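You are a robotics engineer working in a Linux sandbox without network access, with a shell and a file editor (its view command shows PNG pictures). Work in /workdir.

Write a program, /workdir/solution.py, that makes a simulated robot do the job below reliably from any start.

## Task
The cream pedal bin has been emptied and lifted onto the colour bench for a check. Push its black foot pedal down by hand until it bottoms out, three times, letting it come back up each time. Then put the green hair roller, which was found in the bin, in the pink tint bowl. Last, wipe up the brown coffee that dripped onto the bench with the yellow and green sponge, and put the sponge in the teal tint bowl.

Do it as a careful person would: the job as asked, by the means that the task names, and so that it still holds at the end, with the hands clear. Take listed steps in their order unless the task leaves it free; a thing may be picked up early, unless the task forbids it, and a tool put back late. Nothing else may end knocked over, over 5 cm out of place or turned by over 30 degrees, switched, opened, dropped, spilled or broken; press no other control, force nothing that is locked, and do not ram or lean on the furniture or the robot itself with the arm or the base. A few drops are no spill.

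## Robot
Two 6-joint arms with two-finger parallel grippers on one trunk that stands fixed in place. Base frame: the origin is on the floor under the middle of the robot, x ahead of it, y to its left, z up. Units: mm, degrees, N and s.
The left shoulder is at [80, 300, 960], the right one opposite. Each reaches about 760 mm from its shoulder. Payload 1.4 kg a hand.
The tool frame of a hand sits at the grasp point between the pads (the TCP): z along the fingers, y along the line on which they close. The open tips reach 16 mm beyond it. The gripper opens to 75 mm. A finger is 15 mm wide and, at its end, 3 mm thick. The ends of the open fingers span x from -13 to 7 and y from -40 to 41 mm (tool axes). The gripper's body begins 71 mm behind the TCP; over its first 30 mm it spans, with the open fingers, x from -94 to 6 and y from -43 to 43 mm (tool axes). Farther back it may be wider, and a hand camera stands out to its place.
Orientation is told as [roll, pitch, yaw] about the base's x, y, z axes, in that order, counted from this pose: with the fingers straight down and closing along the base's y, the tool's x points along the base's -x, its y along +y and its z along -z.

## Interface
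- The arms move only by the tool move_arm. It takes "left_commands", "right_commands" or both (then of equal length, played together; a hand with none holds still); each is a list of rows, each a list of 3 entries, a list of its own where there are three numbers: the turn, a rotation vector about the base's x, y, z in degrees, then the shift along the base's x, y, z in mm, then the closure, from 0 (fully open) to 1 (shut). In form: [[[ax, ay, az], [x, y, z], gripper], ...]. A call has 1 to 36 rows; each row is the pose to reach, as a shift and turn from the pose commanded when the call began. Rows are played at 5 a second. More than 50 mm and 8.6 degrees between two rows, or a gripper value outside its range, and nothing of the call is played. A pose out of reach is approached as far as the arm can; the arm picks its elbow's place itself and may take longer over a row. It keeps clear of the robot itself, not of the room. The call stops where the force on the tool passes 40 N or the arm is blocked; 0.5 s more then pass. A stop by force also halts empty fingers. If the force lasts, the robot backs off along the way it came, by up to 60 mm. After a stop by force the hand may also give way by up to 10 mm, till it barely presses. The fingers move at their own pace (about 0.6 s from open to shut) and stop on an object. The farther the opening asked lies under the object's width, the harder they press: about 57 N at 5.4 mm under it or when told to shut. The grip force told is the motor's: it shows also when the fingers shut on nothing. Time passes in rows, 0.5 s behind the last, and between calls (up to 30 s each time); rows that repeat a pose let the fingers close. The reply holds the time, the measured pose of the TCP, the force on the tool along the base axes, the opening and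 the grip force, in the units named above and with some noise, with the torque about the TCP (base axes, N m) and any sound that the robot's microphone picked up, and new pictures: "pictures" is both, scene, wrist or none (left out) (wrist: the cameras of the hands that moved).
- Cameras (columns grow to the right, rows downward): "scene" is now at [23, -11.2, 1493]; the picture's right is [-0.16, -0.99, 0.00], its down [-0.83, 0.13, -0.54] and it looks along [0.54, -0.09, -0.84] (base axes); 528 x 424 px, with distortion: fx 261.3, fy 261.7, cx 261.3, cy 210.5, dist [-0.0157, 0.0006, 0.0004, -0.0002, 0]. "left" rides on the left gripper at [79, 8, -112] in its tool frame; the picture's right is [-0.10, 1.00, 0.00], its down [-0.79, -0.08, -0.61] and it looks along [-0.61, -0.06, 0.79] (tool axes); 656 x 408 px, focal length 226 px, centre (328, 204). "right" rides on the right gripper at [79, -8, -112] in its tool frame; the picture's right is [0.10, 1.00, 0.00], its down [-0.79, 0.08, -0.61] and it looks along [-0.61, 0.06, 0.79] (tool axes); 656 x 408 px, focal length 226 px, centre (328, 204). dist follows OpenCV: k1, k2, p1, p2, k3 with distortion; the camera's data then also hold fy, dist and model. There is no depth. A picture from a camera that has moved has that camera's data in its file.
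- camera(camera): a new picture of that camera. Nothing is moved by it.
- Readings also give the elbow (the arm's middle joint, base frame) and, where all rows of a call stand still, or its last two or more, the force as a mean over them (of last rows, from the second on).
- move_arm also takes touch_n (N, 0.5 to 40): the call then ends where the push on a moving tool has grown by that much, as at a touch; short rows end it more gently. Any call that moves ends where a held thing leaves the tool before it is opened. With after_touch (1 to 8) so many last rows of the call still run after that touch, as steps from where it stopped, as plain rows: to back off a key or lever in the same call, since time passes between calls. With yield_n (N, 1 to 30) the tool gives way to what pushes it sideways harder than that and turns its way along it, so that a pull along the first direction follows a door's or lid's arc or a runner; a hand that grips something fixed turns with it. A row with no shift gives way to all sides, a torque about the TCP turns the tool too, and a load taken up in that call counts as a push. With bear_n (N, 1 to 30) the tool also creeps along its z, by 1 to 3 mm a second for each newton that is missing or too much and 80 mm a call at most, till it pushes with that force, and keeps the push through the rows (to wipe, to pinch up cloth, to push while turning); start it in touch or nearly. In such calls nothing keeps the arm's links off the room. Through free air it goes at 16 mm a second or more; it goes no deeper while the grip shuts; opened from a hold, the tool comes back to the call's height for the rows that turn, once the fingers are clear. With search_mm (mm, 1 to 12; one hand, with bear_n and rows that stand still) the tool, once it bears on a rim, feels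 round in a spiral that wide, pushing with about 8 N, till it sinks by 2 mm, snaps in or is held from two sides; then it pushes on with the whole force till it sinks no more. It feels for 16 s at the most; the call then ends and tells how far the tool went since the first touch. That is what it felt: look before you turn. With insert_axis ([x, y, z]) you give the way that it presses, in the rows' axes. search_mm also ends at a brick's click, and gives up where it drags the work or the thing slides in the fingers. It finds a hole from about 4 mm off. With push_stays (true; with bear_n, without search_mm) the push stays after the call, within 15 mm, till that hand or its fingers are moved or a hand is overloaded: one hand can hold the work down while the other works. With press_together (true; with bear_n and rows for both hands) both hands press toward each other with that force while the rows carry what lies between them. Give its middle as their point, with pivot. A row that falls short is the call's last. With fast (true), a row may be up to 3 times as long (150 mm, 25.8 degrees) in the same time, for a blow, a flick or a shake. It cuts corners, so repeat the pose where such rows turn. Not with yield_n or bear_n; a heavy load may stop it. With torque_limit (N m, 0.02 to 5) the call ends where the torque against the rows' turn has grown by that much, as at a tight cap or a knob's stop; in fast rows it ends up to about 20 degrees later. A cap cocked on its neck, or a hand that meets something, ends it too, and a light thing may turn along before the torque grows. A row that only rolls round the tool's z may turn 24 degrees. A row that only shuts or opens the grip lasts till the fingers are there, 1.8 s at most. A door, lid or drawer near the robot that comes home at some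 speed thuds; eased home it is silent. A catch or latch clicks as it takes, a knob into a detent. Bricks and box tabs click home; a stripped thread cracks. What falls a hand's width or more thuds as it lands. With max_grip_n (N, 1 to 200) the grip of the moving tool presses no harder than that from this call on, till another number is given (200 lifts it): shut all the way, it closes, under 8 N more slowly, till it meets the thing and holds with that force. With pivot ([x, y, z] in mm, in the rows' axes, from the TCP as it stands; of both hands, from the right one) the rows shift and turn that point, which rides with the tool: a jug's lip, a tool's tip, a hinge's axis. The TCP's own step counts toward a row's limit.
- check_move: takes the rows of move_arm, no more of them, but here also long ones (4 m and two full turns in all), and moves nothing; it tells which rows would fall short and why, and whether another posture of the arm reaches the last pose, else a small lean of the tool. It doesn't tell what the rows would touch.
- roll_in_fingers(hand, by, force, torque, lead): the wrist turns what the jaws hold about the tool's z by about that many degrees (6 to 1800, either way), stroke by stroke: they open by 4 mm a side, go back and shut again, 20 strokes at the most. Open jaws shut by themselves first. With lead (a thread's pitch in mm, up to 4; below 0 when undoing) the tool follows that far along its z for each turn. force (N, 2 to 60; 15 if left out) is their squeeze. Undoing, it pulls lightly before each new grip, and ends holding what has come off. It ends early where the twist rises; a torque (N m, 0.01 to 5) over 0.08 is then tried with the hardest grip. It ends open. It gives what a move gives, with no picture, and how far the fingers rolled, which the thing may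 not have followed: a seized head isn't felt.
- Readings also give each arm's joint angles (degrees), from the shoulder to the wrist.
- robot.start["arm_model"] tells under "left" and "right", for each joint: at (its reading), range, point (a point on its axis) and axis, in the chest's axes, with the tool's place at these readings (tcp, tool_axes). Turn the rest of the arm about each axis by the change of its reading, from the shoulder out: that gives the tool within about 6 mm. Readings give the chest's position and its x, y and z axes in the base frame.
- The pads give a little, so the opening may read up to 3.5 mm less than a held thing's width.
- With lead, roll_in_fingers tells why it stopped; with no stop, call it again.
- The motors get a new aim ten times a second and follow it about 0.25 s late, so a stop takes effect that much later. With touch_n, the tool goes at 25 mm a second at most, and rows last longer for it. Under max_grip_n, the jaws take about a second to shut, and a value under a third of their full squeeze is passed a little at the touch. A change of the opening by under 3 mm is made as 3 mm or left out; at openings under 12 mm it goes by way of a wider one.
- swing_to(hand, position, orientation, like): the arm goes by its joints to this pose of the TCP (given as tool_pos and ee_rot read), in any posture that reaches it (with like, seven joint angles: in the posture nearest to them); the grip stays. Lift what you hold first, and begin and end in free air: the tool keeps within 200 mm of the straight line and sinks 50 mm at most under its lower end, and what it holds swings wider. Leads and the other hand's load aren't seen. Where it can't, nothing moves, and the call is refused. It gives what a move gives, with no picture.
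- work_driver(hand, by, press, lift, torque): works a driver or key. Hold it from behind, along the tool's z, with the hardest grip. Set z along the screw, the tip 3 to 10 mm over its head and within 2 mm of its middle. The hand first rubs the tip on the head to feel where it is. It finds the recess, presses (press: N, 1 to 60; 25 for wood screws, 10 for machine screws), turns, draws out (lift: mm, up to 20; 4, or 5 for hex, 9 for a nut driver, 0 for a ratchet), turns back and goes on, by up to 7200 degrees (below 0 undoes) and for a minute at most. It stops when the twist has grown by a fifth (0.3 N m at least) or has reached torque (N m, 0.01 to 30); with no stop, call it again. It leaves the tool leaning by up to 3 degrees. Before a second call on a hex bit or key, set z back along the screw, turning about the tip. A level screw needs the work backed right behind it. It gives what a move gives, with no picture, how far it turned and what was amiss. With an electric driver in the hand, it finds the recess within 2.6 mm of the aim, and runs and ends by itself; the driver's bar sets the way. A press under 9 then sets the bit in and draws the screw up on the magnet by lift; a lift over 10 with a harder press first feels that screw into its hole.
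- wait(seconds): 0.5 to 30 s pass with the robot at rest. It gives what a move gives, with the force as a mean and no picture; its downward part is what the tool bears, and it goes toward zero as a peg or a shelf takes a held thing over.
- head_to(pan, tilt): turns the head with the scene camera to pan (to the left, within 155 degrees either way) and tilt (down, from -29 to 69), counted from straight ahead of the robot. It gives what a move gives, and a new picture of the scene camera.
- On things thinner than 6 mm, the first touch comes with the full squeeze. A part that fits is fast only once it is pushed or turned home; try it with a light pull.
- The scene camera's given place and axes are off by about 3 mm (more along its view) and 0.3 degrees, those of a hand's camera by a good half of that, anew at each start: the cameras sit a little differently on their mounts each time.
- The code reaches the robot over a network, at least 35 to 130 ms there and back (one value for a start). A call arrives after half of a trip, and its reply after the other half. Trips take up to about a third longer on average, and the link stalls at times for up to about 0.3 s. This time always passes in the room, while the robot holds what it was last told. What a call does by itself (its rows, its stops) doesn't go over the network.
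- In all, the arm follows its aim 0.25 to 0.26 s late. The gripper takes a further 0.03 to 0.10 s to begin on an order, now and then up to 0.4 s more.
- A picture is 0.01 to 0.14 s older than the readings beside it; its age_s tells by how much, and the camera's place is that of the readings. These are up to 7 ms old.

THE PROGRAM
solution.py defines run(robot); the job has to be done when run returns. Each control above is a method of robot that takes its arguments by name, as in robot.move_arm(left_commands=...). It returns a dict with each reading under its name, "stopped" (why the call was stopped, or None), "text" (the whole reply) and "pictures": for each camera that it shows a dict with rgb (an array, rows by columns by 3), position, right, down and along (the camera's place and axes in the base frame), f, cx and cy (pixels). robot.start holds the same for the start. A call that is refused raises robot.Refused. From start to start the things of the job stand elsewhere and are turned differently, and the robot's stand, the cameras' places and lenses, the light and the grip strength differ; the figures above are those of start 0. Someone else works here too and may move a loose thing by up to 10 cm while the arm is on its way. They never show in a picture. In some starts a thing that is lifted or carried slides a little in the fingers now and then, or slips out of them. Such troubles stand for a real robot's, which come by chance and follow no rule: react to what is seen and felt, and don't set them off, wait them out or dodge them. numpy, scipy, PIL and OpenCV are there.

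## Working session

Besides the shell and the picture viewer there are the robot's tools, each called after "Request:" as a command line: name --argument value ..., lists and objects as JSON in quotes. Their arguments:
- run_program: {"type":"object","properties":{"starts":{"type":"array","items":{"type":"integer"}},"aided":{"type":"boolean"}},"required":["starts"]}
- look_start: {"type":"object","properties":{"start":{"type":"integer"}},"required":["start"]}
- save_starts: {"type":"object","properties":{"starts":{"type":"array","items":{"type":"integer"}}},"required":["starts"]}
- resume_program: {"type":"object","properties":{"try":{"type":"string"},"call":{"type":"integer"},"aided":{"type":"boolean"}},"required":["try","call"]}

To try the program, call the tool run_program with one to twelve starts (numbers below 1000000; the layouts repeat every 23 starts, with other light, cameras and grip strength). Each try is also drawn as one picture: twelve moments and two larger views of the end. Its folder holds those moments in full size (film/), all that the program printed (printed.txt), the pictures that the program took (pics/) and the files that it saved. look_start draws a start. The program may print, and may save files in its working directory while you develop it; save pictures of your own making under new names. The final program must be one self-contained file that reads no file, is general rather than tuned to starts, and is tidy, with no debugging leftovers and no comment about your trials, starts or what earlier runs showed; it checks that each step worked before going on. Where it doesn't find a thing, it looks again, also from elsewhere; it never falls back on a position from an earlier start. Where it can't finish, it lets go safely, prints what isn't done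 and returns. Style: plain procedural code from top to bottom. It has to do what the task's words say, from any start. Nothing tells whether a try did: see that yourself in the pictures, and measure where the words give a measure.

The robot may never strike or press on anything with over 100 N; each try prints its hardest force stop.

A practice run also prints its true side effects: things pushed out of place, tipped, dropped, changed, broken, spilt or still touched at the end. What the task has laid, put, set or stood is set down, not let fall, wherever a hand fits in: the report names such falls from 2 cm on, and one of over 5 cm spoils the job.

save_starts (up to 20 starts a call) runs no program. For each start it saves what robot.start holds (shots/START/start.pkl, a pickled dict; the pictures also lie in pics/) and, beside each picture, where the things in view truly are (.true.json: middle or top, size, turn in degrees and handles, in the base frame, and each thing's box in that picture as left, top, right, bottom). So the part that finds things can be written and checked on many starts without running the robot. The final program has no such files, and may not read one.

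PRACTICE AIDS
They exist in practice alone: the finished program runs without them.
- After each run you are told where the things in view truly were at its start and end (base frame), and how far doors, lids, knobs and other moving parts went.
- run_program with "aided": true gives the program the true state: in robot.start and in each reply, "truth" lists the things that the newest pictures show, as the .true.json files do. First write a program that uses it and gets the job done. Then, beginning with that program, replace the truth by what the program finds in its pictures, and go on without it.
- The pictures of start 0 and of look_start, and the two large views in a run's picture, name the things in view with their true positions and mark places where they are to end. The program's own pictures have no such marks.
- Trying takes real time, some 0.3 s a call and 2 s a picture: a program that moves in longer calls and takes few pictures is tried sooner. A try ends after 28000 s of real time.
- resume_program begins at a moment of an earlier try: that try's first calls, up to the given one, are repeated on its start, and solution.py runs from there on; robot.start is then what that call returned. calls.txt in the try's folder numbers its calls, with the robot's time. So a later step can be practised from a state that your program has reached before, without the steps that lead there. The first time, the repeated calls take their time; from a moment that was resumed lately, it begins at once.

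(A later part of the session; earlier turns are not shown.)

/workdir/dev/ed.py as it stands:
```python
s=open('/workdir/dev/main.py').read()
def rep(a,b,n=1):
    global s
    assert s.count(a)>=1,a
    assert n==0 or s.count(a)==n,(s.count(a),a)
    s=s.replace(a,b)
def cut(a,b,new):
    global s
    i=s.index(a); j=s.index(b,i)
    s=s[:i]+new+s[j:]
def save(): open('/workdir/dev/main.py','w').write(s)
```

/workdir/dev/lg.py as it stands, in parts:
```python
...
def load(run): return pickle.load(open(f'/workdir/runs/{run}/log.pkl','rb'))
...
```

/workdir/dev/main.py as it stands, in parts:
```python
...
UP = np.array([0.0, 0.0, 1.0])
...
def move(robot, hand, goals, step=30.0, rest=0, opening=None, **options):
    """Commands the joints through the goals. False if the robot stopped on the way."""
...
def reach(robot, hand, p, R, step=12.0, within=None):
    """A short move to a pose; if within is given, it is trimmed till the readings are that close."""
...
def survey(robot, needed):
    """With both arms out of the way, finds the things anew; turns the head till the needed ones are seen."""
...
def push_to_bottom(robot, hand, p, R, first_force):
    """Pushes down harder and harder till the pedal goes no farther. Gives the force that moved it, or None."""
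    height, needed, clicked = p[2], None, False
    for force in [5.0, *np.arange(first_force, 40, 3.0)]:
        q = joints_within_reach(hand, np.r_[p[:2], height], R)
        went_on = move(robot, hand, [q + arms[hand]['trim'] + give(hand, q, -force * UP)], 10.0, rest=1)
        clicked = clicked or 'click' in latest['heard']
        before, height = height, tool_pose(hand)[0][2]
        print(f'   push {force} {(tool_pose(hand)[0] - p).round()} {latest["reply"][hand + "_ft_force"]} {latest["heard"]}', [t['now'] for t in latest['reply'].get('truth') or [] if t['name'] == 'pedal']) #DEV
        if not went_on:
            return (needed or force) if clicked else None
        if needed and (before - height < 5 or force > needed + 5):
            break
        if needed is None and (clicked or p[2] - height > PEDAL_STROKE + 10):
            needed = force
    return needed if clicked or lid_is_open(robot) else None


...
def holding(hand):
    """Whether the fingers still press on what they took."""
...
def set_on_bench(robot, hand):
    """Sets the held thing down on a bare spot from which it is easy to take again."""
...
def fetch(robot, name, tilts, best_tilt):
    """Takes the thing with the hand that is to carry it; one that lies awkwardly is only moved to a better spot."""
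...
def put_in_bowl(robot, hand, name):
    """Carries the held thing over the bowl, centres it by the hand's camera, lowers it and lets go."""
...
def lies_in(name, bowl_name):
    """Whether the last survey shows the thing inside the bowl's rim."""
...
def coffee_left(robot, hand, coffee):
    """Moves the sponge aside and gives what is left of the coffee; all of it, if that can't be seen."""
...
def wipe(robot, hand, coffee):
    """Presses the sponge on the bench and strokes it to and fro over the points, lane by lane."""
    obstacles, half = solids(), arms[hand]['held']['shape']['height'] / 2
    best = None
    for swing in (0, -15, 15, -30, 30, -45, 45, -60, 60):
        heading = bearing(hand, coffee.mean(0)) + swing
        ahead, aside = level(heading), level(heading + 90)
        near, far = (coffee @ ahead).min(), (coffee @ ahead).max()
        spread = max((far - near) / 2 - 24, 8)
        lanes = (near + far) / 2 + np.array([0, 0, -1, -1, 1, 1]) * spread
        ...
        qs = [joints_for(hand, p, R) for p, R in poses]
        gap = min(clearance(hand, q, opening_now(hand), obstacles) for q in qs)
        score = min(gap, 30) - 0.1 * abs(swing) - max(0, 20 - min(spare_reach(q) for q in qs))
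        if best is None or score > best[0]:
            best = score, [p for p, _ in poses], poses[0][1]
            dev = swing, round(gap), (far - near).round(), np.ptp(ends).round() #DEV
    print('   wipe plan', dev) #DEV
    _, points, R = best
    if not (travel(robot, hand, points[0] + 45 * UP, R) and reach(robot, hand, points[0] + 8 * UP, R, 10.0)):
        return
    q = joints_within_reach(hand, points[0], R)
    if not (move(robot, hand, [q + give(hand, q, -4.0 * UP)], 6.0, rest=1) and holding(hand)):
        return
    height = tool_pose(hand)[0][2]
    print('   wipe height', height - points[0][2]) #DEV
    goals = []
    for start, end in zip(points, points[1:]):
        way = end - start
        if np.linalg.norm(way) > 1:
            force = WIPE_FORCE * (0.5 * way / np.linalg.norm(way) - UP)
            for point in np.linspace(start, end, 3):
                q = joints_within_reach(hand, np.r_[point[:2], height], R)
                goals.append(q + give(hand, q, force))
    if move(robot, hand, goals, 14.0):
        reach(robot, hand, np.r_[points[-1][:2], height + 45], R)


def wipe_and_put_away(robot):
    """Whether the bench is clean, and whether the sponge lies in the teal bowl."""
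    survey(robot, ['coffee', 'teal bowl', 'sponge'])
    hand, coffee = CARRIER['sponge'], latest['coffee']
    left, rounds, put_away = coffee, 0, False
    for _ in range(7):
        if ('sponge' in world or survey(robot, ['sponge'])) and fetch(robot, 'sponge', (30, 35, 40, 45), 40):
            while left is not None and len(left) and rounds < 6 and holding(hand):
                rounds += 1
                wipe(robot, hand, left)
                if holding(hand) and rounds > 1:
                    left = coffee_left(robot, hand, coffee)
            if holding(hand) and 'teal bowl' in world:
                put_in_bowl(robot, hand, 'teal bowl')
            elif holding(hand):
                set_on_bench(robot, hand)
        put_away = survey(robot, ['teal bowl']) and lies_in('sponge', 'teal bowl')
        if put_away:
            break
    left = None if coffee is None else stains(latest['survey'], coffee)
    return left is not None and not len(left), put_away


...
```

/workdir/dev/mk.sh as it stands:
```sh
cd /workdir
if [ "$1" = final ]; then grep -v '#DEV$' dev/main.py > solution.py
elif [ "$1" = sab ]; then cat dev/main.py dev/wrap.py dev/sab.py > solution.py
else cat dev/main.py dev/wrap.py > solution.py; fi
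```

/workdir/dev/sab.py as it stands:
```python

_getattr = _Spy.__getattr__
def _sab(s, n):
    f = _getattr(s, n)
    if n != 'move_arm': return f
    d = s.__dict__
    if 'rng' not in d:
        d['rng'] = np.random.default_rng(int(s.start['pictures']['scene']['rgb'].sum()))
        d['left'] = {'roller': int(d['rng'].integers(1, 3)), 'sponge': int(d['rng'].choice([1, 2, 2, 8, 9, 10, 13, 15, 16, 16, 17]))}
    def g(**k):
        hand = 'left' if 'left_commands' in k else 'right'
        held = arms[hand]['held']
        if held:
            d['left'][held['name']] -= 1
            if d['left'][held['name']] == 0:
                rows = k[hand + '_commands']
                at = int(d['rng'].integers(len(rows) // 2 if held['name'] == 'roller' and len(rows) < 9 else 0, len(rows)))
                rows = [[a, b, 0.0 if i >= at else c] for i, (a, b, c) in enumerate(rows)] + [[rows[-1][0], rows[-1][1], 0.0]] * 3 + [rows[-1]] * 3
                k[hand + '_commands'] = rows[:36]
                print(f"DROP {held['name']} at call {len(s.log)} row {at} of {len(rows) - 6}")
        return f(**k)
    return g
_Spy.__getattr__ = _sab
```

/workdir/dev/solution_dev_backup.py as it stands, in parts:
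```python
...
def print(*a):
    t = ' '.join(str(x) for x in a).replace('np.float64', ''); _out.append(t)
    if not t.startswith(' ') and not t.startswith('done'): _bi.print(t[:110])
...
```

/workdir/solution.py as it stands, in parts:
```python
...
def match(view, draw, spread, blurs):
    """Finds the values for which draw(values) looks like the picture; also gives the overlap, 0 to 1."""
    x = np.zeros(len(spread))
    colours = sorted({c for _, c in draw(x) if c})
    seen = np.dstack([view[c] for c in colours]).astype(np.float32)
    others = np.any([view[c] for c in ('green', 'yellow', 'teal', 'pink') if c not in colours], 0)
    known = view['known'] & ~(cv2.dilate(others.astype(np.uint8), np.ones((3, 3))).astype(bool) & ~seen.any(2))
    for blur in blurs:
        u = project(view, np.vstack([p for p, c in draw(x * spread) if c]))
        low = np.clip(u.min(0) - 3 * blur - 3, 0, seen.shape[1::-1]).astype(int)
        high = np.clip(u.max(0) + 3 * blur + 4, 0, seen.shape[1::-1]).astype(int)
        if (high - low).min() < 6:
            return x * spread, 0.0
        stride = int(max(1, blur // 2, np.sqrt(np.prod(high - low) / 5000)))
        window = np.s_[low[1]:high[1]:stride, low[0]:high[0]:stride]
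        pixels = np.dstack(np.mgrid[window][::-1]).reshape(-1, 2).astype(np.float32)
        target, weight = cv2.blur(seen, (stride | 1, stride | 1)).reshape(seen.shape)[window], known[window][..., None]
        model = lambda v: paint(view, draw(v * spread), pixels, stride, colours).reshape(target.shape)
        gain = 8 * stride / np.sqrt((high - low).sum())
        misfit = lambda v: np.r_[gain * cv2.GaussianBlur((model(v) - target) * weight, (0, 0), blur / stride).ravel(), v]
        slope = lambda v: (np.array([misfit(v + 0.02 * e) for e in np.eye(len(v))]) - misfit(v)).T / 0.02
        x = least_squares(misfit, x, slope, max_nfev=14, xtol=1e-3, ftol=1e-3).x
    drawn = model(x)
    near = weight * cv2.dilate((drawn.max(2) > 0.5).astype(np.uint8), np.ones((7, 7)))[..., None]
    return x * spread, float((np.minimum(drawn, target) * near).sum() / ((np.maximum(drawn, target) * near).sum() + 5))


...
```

View /workdir/dev/z.png

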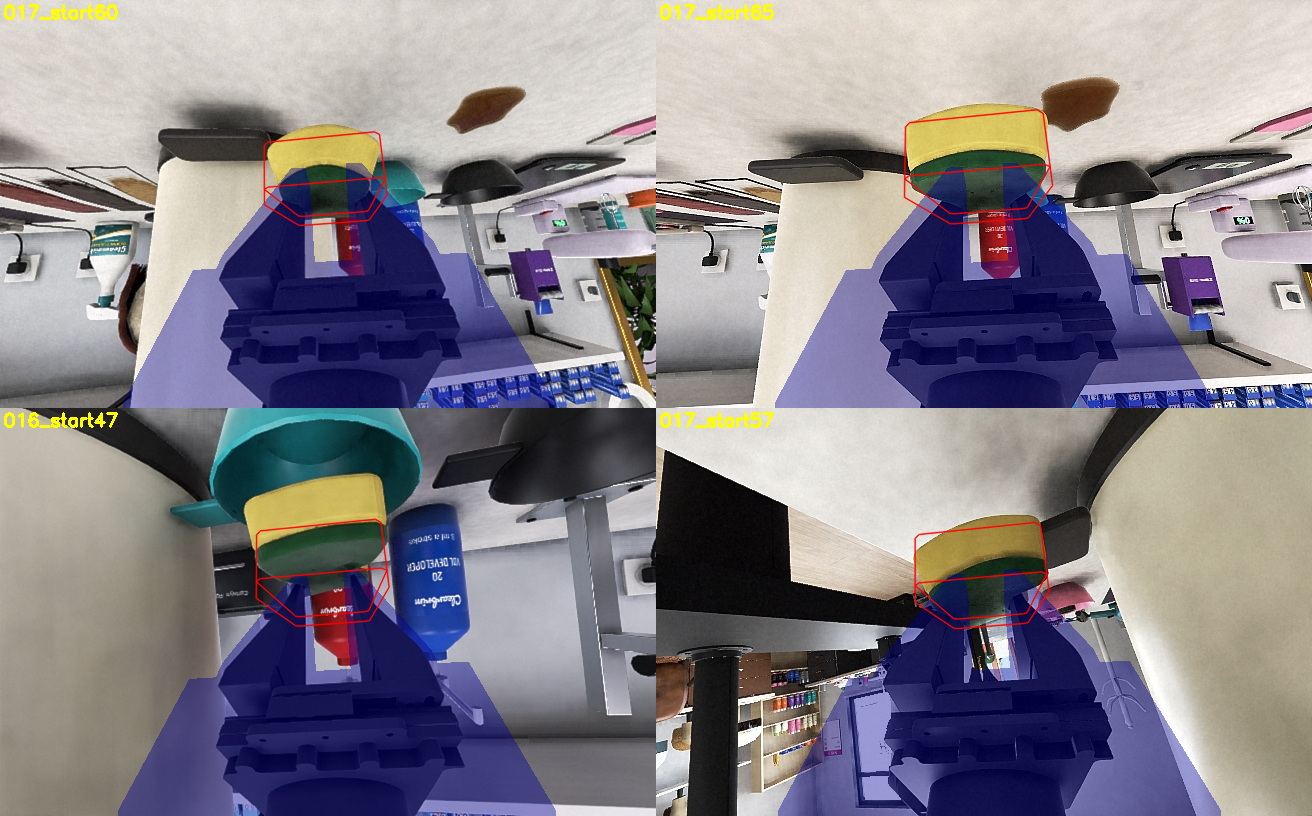

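```bash
cd /workdir && python - <<'EOF'
import sys; sys.path.insert(0,'dev')
from ed import *
rep("if needed and (before - height < 5 or force > needed + 5):","if needed and (before - height < 8.5 or force > needed + 5):")
rep('''    """Presses the sponge on the bench and strokes it to and fro over the points, lane by lane."""''',
    '''    """Presses the sponge on the bench and strokes it to and fro over the points, lane by lane. False if cut short."""''')
rep('''points[0] + 8 * UP, R, 10.0)):
        return
''','''points[0] + 8 * UP, R, 10.0)):
        return False
''')
rep('''6.0, rest=1) and holding(hand)):
        return
''','''6.0, rest=1) and holding(hand)):
        return False
''')
rep('''    if move(robot, hand, goals, 14.0):
        reach(robot, hand, np.r_[points[-1][:2], height + 45], R)
''','''    if not move(robot, hand, goals, 14.0):
        return False
    reach(robot, hand, np.r_[points[-1][:2], height + 45], R)
    return True
''')
cut('''    left, rounds, put_away = coffee, 0, False''','''        put_away = survey(robot, ['teal bowl']) and lies_in('sponge', 'teal bowl')
        if put_away:''','''    left, rounds, put_away = coffee, 0, False
    for attempt in range(7):
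        if ('sponge' in world or survey(robot, ['sponge'])) and fetch(robot, 'sponge', (30, 35, 40, 45), 40):
            stops = 0
            while left is not None and len(left) and rounds < 6 and stops < 4 and holding(hand):
                stops = 0 if wipe(robot, hand, left) else stops + 1
                rounds += not stops
                if not stops and rounds > 1 and holding(hand):
                    left = coffee_left(robot, hand, coffee)
            take_anew = stops == 4 and attempt < 4          # the wiping keeps being cut short with this grip
            if holding(hand) and 'teal bowl' in world and not take_anew:
                put_in_bowl(robot, hand, 'teal bowl')
            elif holding(hand):
                set_on_bench(robot, hand)
''')
save()
EOF
cat dev/ed.py; sed -n '/^def wipe_and_put_away/,/^# ---/p' dev/main.py
```

```text
s=open('/workdir/dev/main.py').read()
def rep(a,b,n=1):
    global s
    assert s.count(a)>=1,a
    assert n==0 or s.count(a)==n,(s.count(a),a)
    s=s.replace(a,b)
def cut(a,b,new):
    global s
    i=s.index(a); j=s.index(b,i)
    s=s[:i]+new+s[j:]
def save(): open('/workdir/dev/main.py','w').write(s)
def wipe_and_put_away(robot):
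    """Whether the bench is clean, and whether the sponge lies in the teal bowl."""
    survey(robot, ['coffee', 'teal bowl', 'sponge'])
    hand, coffee = CARRIER['sponge'], latest['coffee']
    left, rounds, put_away = coffee, 0, False
    for attempt in range(7):
        if ('sponge' in world or survey(robot, ['sponge'])) and fetch(robot, 'sponge', (30, 35, 40, 45), 40):
            stops = 0
            while left is not None and len(left) and rounds < 6 and stops < 4 and holding(hand):
                stops = 0 if wipe(robot, hand, left) else stops + 1
                rounds += not stops
                if not stops and rounds > 1 and holding(hand):
                    left = coffee_left(robot, hand, coffee)
            take_anew = stops == 4 and attempt < 4          # the wiping keeps being cut short with this grip
            if holding(hand) and 'teal bowl' in world and not take_anew:
                put_in_bowl(robot, hand, 'teal bowl')
            elif holding(hand):
                set_on_bench(robot, hand)
        put_away = survey(robot, ['teal bowl']) and lies_in('sponge', 'teal bowl')
        if put_away:
            break
    left = None if coffee is None else stains(latest['survey'], coffee)
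    return left is not None and not len(left), put_away


# ---------------------------------------------------------------- the job
```

```bash
cd /workdir && python - <<'EOF'
import sys; sys.path.insert(0,'dev')
from ed import *
rep('''                stops = 0 if wipe(robot, hand, left) else stops + 1
                rounds += not stops
                if not stops and rounds > 1 and holding(hand):
''','''                if not wipe(robot, hand, left):
                    stops += 1
                    continue
                rounds, stops = rounds + 1, 0
                if rounds > 1 and holding(hand):
''')
save()
EOF
sh dev/mk.sh && python -c "import ast;ast.parse(open('/workdir/solution.py').read())" && awk 'length>120 && !/#DEV$/ {print FILENAME": "FNR": "length}' dev/main.py
```

```text
dev/main.py: 476: 121
```

Request:
run_program --starts '[60,56,65]' --aided true

```text
start 60: the program ran to its end; ended at 249 s after 116 calls; force stops 0; side effects: none; picture: runs/018_start60/film.png
truly, at the start (base frame, mm): pedal middle [538.0, 45.0, 899.0], turned to -0.0 degrees (shut 0.0, open 6.0); hair roller middle [506.0, -22.0, 887.0], turned 122.0 degrees; tint bowl middle [550.0, -274.0, 888.0], turned -131.0 degrees; sponge middle [489.0, 133.0, 876.0]; tint bowl middle [699.0, 252.0, 888.0], turned -90.0 degrees; tint brush middle [492.0, 580.0, 863.0], turned 0.0 degrees; middle right top colour drawer middle [597.0, -368.0, 660.0], slid to 0.0 (shut 0.0, open 352.0); tint bowl middle [699.0, 432.0, 888.0], turned -90.0 degrees; kitchen scale tare button middle [651.0, 555.0, 879.0], slid to -0.0 (shut 0.0, open 2.0); tint brush middle [492.0, 650.0, 863.0], turned 0.0 degrees; pedal bin middle [688.0, 45.0, 1032.0], turned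 -90.0 degrees; hair tress middle [794.0, -272.0, 863.0], its own corners [[665.0, -229.0, 863.0], [663.0, -304.0, 863.0], [923.0, -309.0, 863.0], [924.0, -234.0, 863.0]], 100% lying open; hair tress middle [794.0, -372.0, 863.0], its own corners [[665.0, -329.0, 863.0], [663.0, -404.0, 863.0], [923.0, -409.0, 863.0], [924.0, -334.0, 864.0]], 100% lying open; hair tress middle [794.0, -172.0, 863.0], its own corners [[665.0, -129.0, 863.0], [663.0, -204.0, 864.0], [922.0, -209.0, 863.0], [924.0, -134.0, 863.0]], 100% lying open; middle left colour door middle [438.0, 227.0, 458.0], turned to 0.0 degrees (shut 0.0, open 100.0)
truly, at the end (base frame, mm): pedal middle [538.0, 45.0, 899.0], turned to -0.0 degrees (shut 0.0, open 6.0); hair roller middle [568.0, -259.0, 891.0], turned 78.0 degrees; tint bowl middle [551.0, -273.0, 888.0], turned -131.0 degrees; sponge middle [694.0, 271.0, 899.0]; tint bowl middle [695.0, 252.0, 888.0], turned -90.0 degrees; tint brush middle [492.0, 580.0, 863.0], turned 0.0 degrees; tint brush middle [492.0, 650.0, 863.0], turned 0.0 degrees; paddle brush middle [470.0, -826.0, 874.0], turned -93.0 degrees
truly, parts that move: pedal turns from 0 (shut) to 6 (open) degrees: -0 at the start, -0 to 6.5 on the way, -0 at the end; middle right top colour drawer slides from 0 (shut) to 352 (open) mm: 0 at the start, 0 to 0 on the way, 0 at the end; kitchen scale tare button slides from 0 (shut) to 2 (open) mm: -0 at the start, -0 to -0 on the way, -0 at the end; middle left colour door turns from 0 (shut) to 100 (open) degrees: 0 at the start, 0 to 0 on the way, 0 at the end; pedal bin lid turns from 0 (shut) to 94 (open) degrees: -0 at the start, -0 to 12.2 on the way, -0 at the end; 30 vol developer pump slides from 0 (shut) to 13 (open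) mm: -0 at the start, -0 to -0 on the way, -0 at the end; foil feed button slides from 0 (shut) to 3 (open) mm: -0 at the start, -0 to -0 on the way, -0 at the end; flat iron arm turns from 9 (shut) to 0 (open) degrees: 9 at the start, 9 to 9 on the way, 9 at the end

start 56: the program ran to its end; ended at 305 s after 151 calls; force stops 0; side effects: none; picture: runs/018_start56/film.png
truly, at the start (base frame, mm): pedal middle [590.0, -55.0, 899.0], turned to -0.0 degrees (shut 0.0, open 6.0); hair roller middle [561.0, -137.0, 887.0], turned -100.0 degrees; tint bowl middle [543.0, -480.0, 888.0], turned -127.0 degrees; sponge middle [527.0, 30.0, 876.0]; tint bowl middle [750.0, 152.0, 888.0], turned -90.0 degrees; tint brush middle [543.0, 480.0, 863.0], turned 0.0 degrees; tint brush middle [543.0, 550.0, 863.0], turned 0.0 degrees; kitchen scale tare button middle [702.0, 455.0, 879.0], slid to -0.0 (shut 0.0, open 2.0); tint bowl middle [750.0, 332.0, 888.0], turned -90.0 degrees; middle right top colour drawer middle [647.0, -468.0, 660.0], slid to 0.0 (shut 0.0, open 352.0); pedal bin middle [740.0, -55.0, 1032.0], turned -90.0 degrees; kitchen scale middle [788.0, 510.0, 869.0], turned -90.0 degrees; hair tress middle [844.0, -272.0, 863.0], its own corners [[715.0, -229.0, 863.0], [713.0, -304.0, 864.0], [972.0, -309.0, 863.0], [974.0, -234.0, 863.0]], 100% lying open
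truly, at the end (base frame, mm): pedal middle [590.0, -55.0, 899.0], turned to -0.0 degrees (shut 0.0, open 6.0); hair roller middle [554.0, -467.0, 891.0], turned -168.0 degrees; tint bowl middle [544.0, -480.0, 888.0], turned -127.0 degrees; sponge middle [745.0, 171.0, 899.0]; tint bowl middle [745.0, 153.0, 888.0], turned -89.0 degrees; tint brush middle [543.0, 550.0, 863.0], turned 0.0 degrees; tint brush middle [543.0, 480.0, 863.0], turned 0.0 degrees; colour cream tube middle [596.0, 690.0, 869.0], turned -90.0 degrees
truly, parts that move: pedal turns from 0 (shut) to 6 (open) degrees: -0 at the start, -0 to 6.5 on the way, -0 at the end; kitchen scale tare button slides from 0 (shut) to 2 (open) mm: -0 at the start, -0 to -0 on the way, -0 at the end; middle right top colour drawer slides from 0 (shut) to 352 (open) mm: 0 at the start, 0 to 0 on the way, 0 at the end; pedal bin lid turns from 0 (shut) to 94 (open) degrees: -0 at the start, -0 to 21.4 on the way, -0 at the end; 30 vol developer pump slides from 0 (shut) to 13 (open) mm: -0 at the start, -0 to -0 on the way, -0 at the end; foil feed button slides from 0 (shut) to 3 (open) mm: -0 at the start, -0 to -0 on the way, -0 at the end; flat iron arm turns from 9 (shut) to 0 (open) degrees: 9 at the start, 9 to 9 on the way, 9 at the end; middle left colour door turns from 0 (shut) to 100 (open) degrees: 0 at the start, 0 to 0 on the way, 0 at the end

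start 65: the program ran to its end; ended at 245 s after 120 calls; force stops 0; side effects: none; picture: runs/018_start65/film.png
truly, at the start (base frame, mm): pedal middle [511.0, 54.0, 899.0], turned to -0.0 degrees (shut 0.0, open 6.0); hair roller middle [469.0, 4.0, 887.0], turned 165.0 degrees; tint bowl middle [515.0, -229.0, 888.0], turned -4.0 degrees; sponge middle [421.0, 234.0, 876.0]; tint bowl middle [672.0, 261.0, 888.0], turned -90.0 degrees; middle right top colour drawer middle [547.0, -368.0, 660.0], slid to 0.0 (shut 0.0, open 352.0); tint brush middle [465.0, 589.0, 863.0], turned 0.0 degrees; tint bowl middle [672.0, 441.0, 888.0], turned -90.0 degrees; tint brush middle [465.0, 659.0, 863.0], turned 0.0 degrees; kitchen scale tare button middle [624.0, 564.0, 879.0], slid to -0.0 (shut 0.0, open 2.0); pedal bin middle [661.0, 54.0, 1032.0], turned -90.0 degrees; hair tress middle [744.0, -272.0, 863.0], its own corners [[615.0, -229.0, 863.0], [613.0, -304.0, 863.0], [873.0, -309.0, 863.0], [874.0, -234.0, 863.0]], 100% lying open; middle left colour door middle [388.0, 227.0, 458.0], turned to 0.0 degrees (shut 0.0, open 100.0); hair tress middle [744.0, -372.0, 863.0], its own corners [[615.0, -329.0, 863.0], [613.0, -404.0, 863.0], [873.0, -409.0, 863.0], [874.0, -334.0, 864.0]], 100% lying open
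truly, at the end (base frame, mm): pedal middle [511.0, 54.0, 899.0], turned to -0.0 degrees (shut 0.0, open 6.0); hair roller middle [502.0, -229.0, 891.0], turned 130.0 degrees; tint bowl middle [515.0, -229.0, 888.0], turned -4.0 degrees; sponge middle [672.0, 279.0, 898.0]; tint bowl middle [672.0, 261.0, 888.0], turned -90.0 degrees; tint brush middle [465.0, 589.0, 863.0], turned 0.0 degrees; tint brush middle [465.0, 659.0, 863.0], turned 0.0 degrees; colour cream tube middle [496.0, 790.0, 869.0], turned -90.0 degrees; paddle brush middle [420.0, -826.0, 874.0], turned -93.0 degrees; colour cream tube middle [496.0, 845.0, 869.0], turned -90.0 degrees
truly, parts that move: pedal turns from 0 (shut) to 6 (open) degrees: -0 at the start, -0 to 6.5 on the way, -0 at the end; middle right top colour drawer slides from 0 (shut) to 352 (open) mm: 0 at the start, 0 to 0 on the way, 0 at the end; kitchen scale tare button slides from 0 (shut) to 2 (open) mm: -0 at the start, -0 to -0 on the way, -0 at the end; middle left colour door turns from 0 (shut) to 100 (open) degrees: 0 at the start, 0 to 0 on the way, 0 at the end; pedal bin lid turns from 0 (shut) to 94 (open) degrees: -0 at the start, -0 to 30.2 on the way, -0 at the end; 30 vol developer pump slides from 0 (shut) to 13 (open) mm: -0 at the start, -0 to -0 on the way, -0 at the end; wringer crank turns from 0 (shut) to 360 (open) degrees: 0 at the start, 0 to 0 on the way, 0 at the end; 20 vol developer pump slides from 0 (shut) to 13 (open) mm: -0 at the start, -0 to -0 on the way, -0 at the end
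left arm: stopped in row 9 (left hand): the held thing left the tool; the commanded pose is now the measured o
```

```bash
cd /workdir && ls runs/018_start60 runs/017_start60; grep -h "push\|call" runs/018_start60/dev.txt | head -30; echo; grep -h "push\|call" runs/017_start60/dev.txt | head -30; grep -o "pedal bin lid turns[^;]*" -r runs/01[5-8]* --include=*.txt | head -50
```

```text
runs/017_start60:
calls.txt
dev.txt
film
film.png
log.pkl
pics
printed.txt
solution.py

runs/018_start60:
calls.txt
dev.txt
film
film.png
log.pkl
pics
printed.txt
solution.py
   push 5.0 [-1.  1.  8.] [-7.0, -4.7, 5.3]  [0.0]
   push 8.0 [-2.  1.  8.] [-3.3, -0.8, 6.1]  [0.0]
   push 11.0 [-3.  1.  6.] [1.0, 0.4, 11.2]  [0.0]
   push 14.0 [-4.  0.  4.] [-0.2, 1.6, 12.9]  [0.0]
   push 17.0 [-4.  1.  0.] [0.8, 0.7, 16.7]  [0.8]
      call 19 37.9 ['heard: click']
   push 20.0 [ -5.   1. -16.] [2.7, 3.3, 14.3] heard: click [4.4]
   push 23.0 [ -6.   0. -28.] [3.0, 2.8, 20.7]  [6.5]
   push 26.0 [ -7.  -0. -35.] [-1.1, -0.7, 25.0]  [6.5]
      call 24 55.1 ['heard: thud']
   push 5.0 [-3. -1.  9.] [-1.0, 0.3, 8.4]  [0.0]
   push 14.0 [-5. -1.  5.] [-2.6, -2.0, 12.5]  [0.0]
   push 17.0 [-5. -1. -1.] [-1.2, -0.6, 15.4]  [1.2]
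      call 32 66.4 ['heard: click']
   push 20.0 [ -5.  -1. -22.] [2.3, 2.2, 13.6] heard: click [6.0]
   push 23.0 [ -7.  -2. -29.] [-1.9, -1.3, 23.1]  [6.5]
      call 36 81.3 ['heard: thud']
   push 5.0 [-1. -0.  8.] [1.4, 1.7, 9.5]  [0.0]
   push 14.0 [-3. -1.  5.] [-1.8, 0.1, 13.3]  [0.0]
   push 17.0 [-4. -1. -1.] [-0.1, 1.3, 16.2]  [1.1]
      call 45 93.6 ['heard: click']
   push 20.0 [ -5.  -1. -19.] [2.5, 2.2, 15.0] heard: click [5.2]
   push 23.0 [ -6.  -1. -28.] [-1.2, 0.5, 21.6]  [6.5]
   push 26.0 [ -7.  -1. -35.] [0.8, 2.3, 25.5]  [6.5]
      call 50 110.5 ['heard: thud']

   push 5.0 [-1.  1.  8.] [1.3, 3.9, 10.1]  [0.0]
   push 8.0 [-2.  1.  8.] [0.9, 2.4, 8.6]  [0.0]
   push 11.0 [-3.  1.  6.] [-0.8, 1.2, 10.3]  [0.0]
   push 14.0 [-4.  0.  4.] [-1.1, 0.6, 13.7]  [0.0]
   push 17.0 [-5.  1.  0.] [0.4, 1.6, 15.6]  [0.8]
      call 19 37.9 ['heard: click']
   push 20.0 [ -5.   1. -16.] [2.1, 1.5, 15.6] heard: click [4.4]
   push 23.0 [ -6.   0. -28.] [0.0, -1.1, 19.2]  [6.5]
   push 26.0 [ -7.   0. -35.] [0.0, 0.8, 25.6]  [6.5]
      call 24 55.1 ['heard: thud']
   push 5.0 [-2. -0.  8.] [1.4, 2.2, 9.0]  [0.0]
   push 14.0 [-4. -0.  5.] [-3.1, -2.8, 12.9]  [0.0]
   push 17.0 [-5. -0. -3.] [-2.3, -1.6, 13.8]  [1.6]
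      call 32 66.1 ['heard: click']
   push 20.0 [ -5.  -0. -24.] [2.3, 2.9, 14.0] heard: click [6.5]
   push 23.0 [ -7.  -1. -29.] [-1.0, 0.9, 23.7]  [6.5]
      call 36 81.0 ['heard: thud']
   push 5.0 [-3.  0.  8.] [1.6, 1.4, 10.4]  [0.0]
   push 14.0 [-5. -0.  5.] [-0.2, -0.4, 13.8]  [0.0]
   push 17.0 [-5. -0. -3.] [-1.0, 1.0, 15.1]  [1.5]
      call 44 92.2 ['heard: click']
   push 20.0 [ -5.   0. -24.] [2.0, 2.2, 15.7] heard: click [6.5]
   push 23.0 [ -7.  -1. -30.] [-1.0, 1.0, 23.8]  [6.5]
   push 26.0 [ -8.  -1. -36.] [-1.1, 1.4, 26.9]  [6.5]
      call 49 109.3 ['heard: thud']
```

```bash
cd /workdir && export OMP_NUM_THREADS=1 && python - <<'EOF'
import sys; sys.path.insert(0,'dev')
from lg import *
for run in ('018_start60','017_start60','018_start65'):
    L=load(run); print(run)
    for i,e in enumerate(L[:52]):
        tr={t['name']:t for t in e[2].get('truth') or []}
        print('  ',i,e[0],e[2].get('time'),[ (n,tr[n].get('now')) for n in tr if 'pedal' in n and 'now' in tr[n]], [l for l in e[2]['text'].splitlines() if l.startswith('heard')]) if 8<i<27 else None
EOF
```

```text
018_start60
   9 camera None [('pedal', -0.0), ('pedal bin lid', -0.0)] []
   10 move_arm 25.7 [('pedal', -0.0), ('pedal bin lid', -0.0)] []
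   11 move_arm 27.5 [('pedal', -0.0), ('pedal bin lid', -0.0)] []
   12 camera None [('pedal', -0.0), ('pedal bin lid', -0.0)] []
   13 move_arm 28.8 [('pedal', 0.0), ('pedal bin lid', -0.0)] []
   14 move_arm 30.8 [('pedal', 0.0), ('pedal bin lid', -0.0)] []
   15 move_arm 32.1 [('pedal', 0.0), ('pedal bin lid', -0.0)] []
   16 move_arm 33.5 [('pedal', 0.0), ('pedal bin lid', -0.0)] []
   17 move_arm 35.0 [('pedal', 0.0), ('pedal bin lid', 0.1)] []
   18 move_arm 36.5 [('pedal', 0.8), ('pedal bin lid', 8.2)] []
   19 move_arm 37.9 [('pedal', 4.4)] ['heard: click']
   20 move_arm 39.6 [('pedal', 6.5)] []
   21 move_arm 41.2 [('pedal', 6.5)] []
   22 move_arm 44.8 [('pedal', 6.4)] []
   23 move_arm 47.3 [('pedal', 5.1)] []
   24 move_arm 55.1 [('pedal', 0.0), ('pedal bin lid', -0.0)] ['heard: thud']
   25 move_arm 57.0 [('pedal', -0.0), ('pedal bin lid', -0.0)] []
   26 move_arm 58.0 [('pedal', -0.0), ('pedal bin lid', -0.0)] []
017_start60
   9 camera None [('pedal', -0.0), ('pedal bin lid', -0.0)] []
   10 move_arm 25.9 [('pedal', -0.0), ('pedal bin lid', -0.0)] []
   11 move_arm 27.7 [('pedal', -0.0), ('pedal bin lid', -0.0)] []
   12 camera None [('pedal', -0.0), ('pedal bin lid', -0.0)] []
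   13 move_arm 28.8 [('pedal', -0.0), ('pedal bin lid', -0.0)] []
   14 move_arm 30.8 [('pedal', 0.0), ('pedal bin lid', -0.0)] []
   15 move_arm 32.1 [('pedal', 0.0), ('pedal bin lid', -0.0)] []
   16 move_arm 33.5 [('pedal', 0.0), ('pedal bin lid', -0.0)] []
   17 move_arm 35.0 [('pedal', 0.0), ('pedal bin lid', 0.1)] []
   18 move_arm 36.5 [('pedal', 0.8), ('pedal bin lid', 8.7)] []
   19 move_arm 37.9 [('pedal', 4.4)] ['heard: click']
   20 move_arm 39.5 [('pedal', 6.5)] []
   21 move_arm 41.2 [('pedal', 6.5)] []
   22 move_arm 44.8 [('pedal', 6.4)] []
   23 move_arm 47.3 [('pedal', 5.6)] []
   24 move_arm 55.1 [('pedal', -0.0), ('pedal bin lid', -0.0)] ['heard: thud']
   25 move_arm 56.8 [('pedal', -0.0), ('pedal bin lid', -0.0)] []
   26 move_arm 57.9 [('pedal', -0.0), ('pedal bin lid', -0.0)] []
018_start65
   9 camera None [('pedal', -0.0), ('pedal bin lid', -0.0)] []
   10 move_arm 24.5 [('pedal', -0.0), ('pedal bin lid', -0.0)] []
   11 move_arm 26.5 [('pedal', -0.0), ('pedal bin lid', -0.0)] []
   12 camera None [('pedal', -0.0), ('pedal bin lid', -0.0)] []
   13 move_arm 27.6 [('pedal', -0.0), ('pedal bin lid', -0.0)] []
   14 move_arm 29.6 [('pedal', 0.0), ('pedal bin lid', -0.0)] []
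   15 move_arm 31.0 [('pedal', 0.0), ('pedal bin lid', -0.0)] []
   16 move_arm 32.4 [('pedal', 0.0), ('pedal bin lid', -0.0)] []
   17 move_arm 33.8 [('pedal', 0.1), ('pedal bin lid', 1.3)] []
   18 move_arm 35.1 [('pedal', 1.9), ('pedal bin lid', 20.0)] []
   19 move_arm 36.7 [('pedal', 6.5)] ['heard: click']
   20 move_arm 38.3 [('pedal', 6.5)] []
   21 move_arm 41.7 [('pedal', 6.3)] []
   22 move_arm 44.7 [('pedal', 1.4), ('pedal bin lid', 14.3)] []
   23 move_arm 51.7 [('pedal', 0.0), ('pedal bin lid', -0.0)] ['heard: thud']
   24 move_arm 52.8 [('pedal', -0.0), ('pedal bin lid', -0.0)] []
   25 camera None [('pedal', -0.0), ('pedal bin lid', -0.0)] []
   26 move_arm 54.1 [('pedal', -0.0), ('pedal bin lid', -0.0)] []
```

```bash
cd /workdir && python - <<'EOF'
import sys; sys.path.insert(0,'dev')
from ed import *
rep('''        misfit = lambda v: np.r_[gain * cv2.GaussianBlur((model(v) - target) * weight, (0, 0), blur / stride).ravel(), v]
''','''        soften = lambda image: cv2.GaussianBlur(image, (0, 0), blur / stride)
        misfit = lambda v: np.r_[gain * soften((model(v) - target) * weight).ravel(), v]
''')
save()
EOF
sh dev/mk.sh final && python - <<'EOF'
import ast,builtins,re
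src=open('/workdir/solution.py').read(); tree=ast.parse(src)
print(len(src.splitlines()),'lines; longest',max(map(len,src.splitlines())))
glob={n.id for s in tree.body if isinstance(s,ast.Assign) for t in s.targets for n in ast.walk(t) if isinstance(n,ast.Name)}|{s.name for s in tree.body if isinstance(s,ast.FunctionDef)}|{(a.asname or a.name) for s in tree.body if isinstance(s,(ast.Import,ast.ImportFrom)) for a in s.names}
loads={n.id for n in ast.walk(tree) if isinstance(n,ast.Name) and isinstance(n.ctx,ast.Load)}
print('unused globals',glob-loads)
for f in tree.body:
    if isinstance(f,ast.FunctionDef):
        st={n.id for n in ast.walk(f) if isinstance(n,ast.Name) and isinstance(n.ctx,ast.Store)}|{a.arg for n in ast.walk(f) if isinstance(n,ast.arguments) for a in n.args+([n.vararg] if n.vararg else [])+([n.kwarg] if n.kwarg else [])}|{n.name for n in ast.walk(f) if isinstance(n,(ast.FunctionDef,ast.ExceptHandler)) and n is not f}
        ld={n.id for n in ast.walk(f) if isinstance(n,ast.Name) and isinstance(n.ctx,ast.Load)}
        if st-ld-{'_'}: print(f.name,'unused',st-ld-{'_'})
        und=ld-st-glob-set(dir(builtins))
        if und: print(f.name,'undefined',und)
print([l for l in src.splitlines() if re.search(r'truth|DEV|open\(|pickle|\bdev\b|trial|start \d',l)])
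print([l.strip() for l in src.splitlines() if 'print(' in l])
EOF
```

```text
1134 lines; longest 120
unused globals {'run'}
['def lid_is_open(robot):', '    return needed if clicked or lid_is_open(robot) else None', '        if not lid_is_open(robot):', '            return came_up or not lid_is_open(robot)']
['print(f"{hand} arm: {reply[\'stopped\']}")', "print('not found:', ', '.join(missing))", "print(f'the {name} is not where it was')", 'print(f"the {held[\'name\']} is not in the fingers")', 'print(f"the {held[\'name\']} hangs askew")', "print('a call was refused:', refusal)", "print('done:' if finished else 'NOT DONE:', step)"]
```

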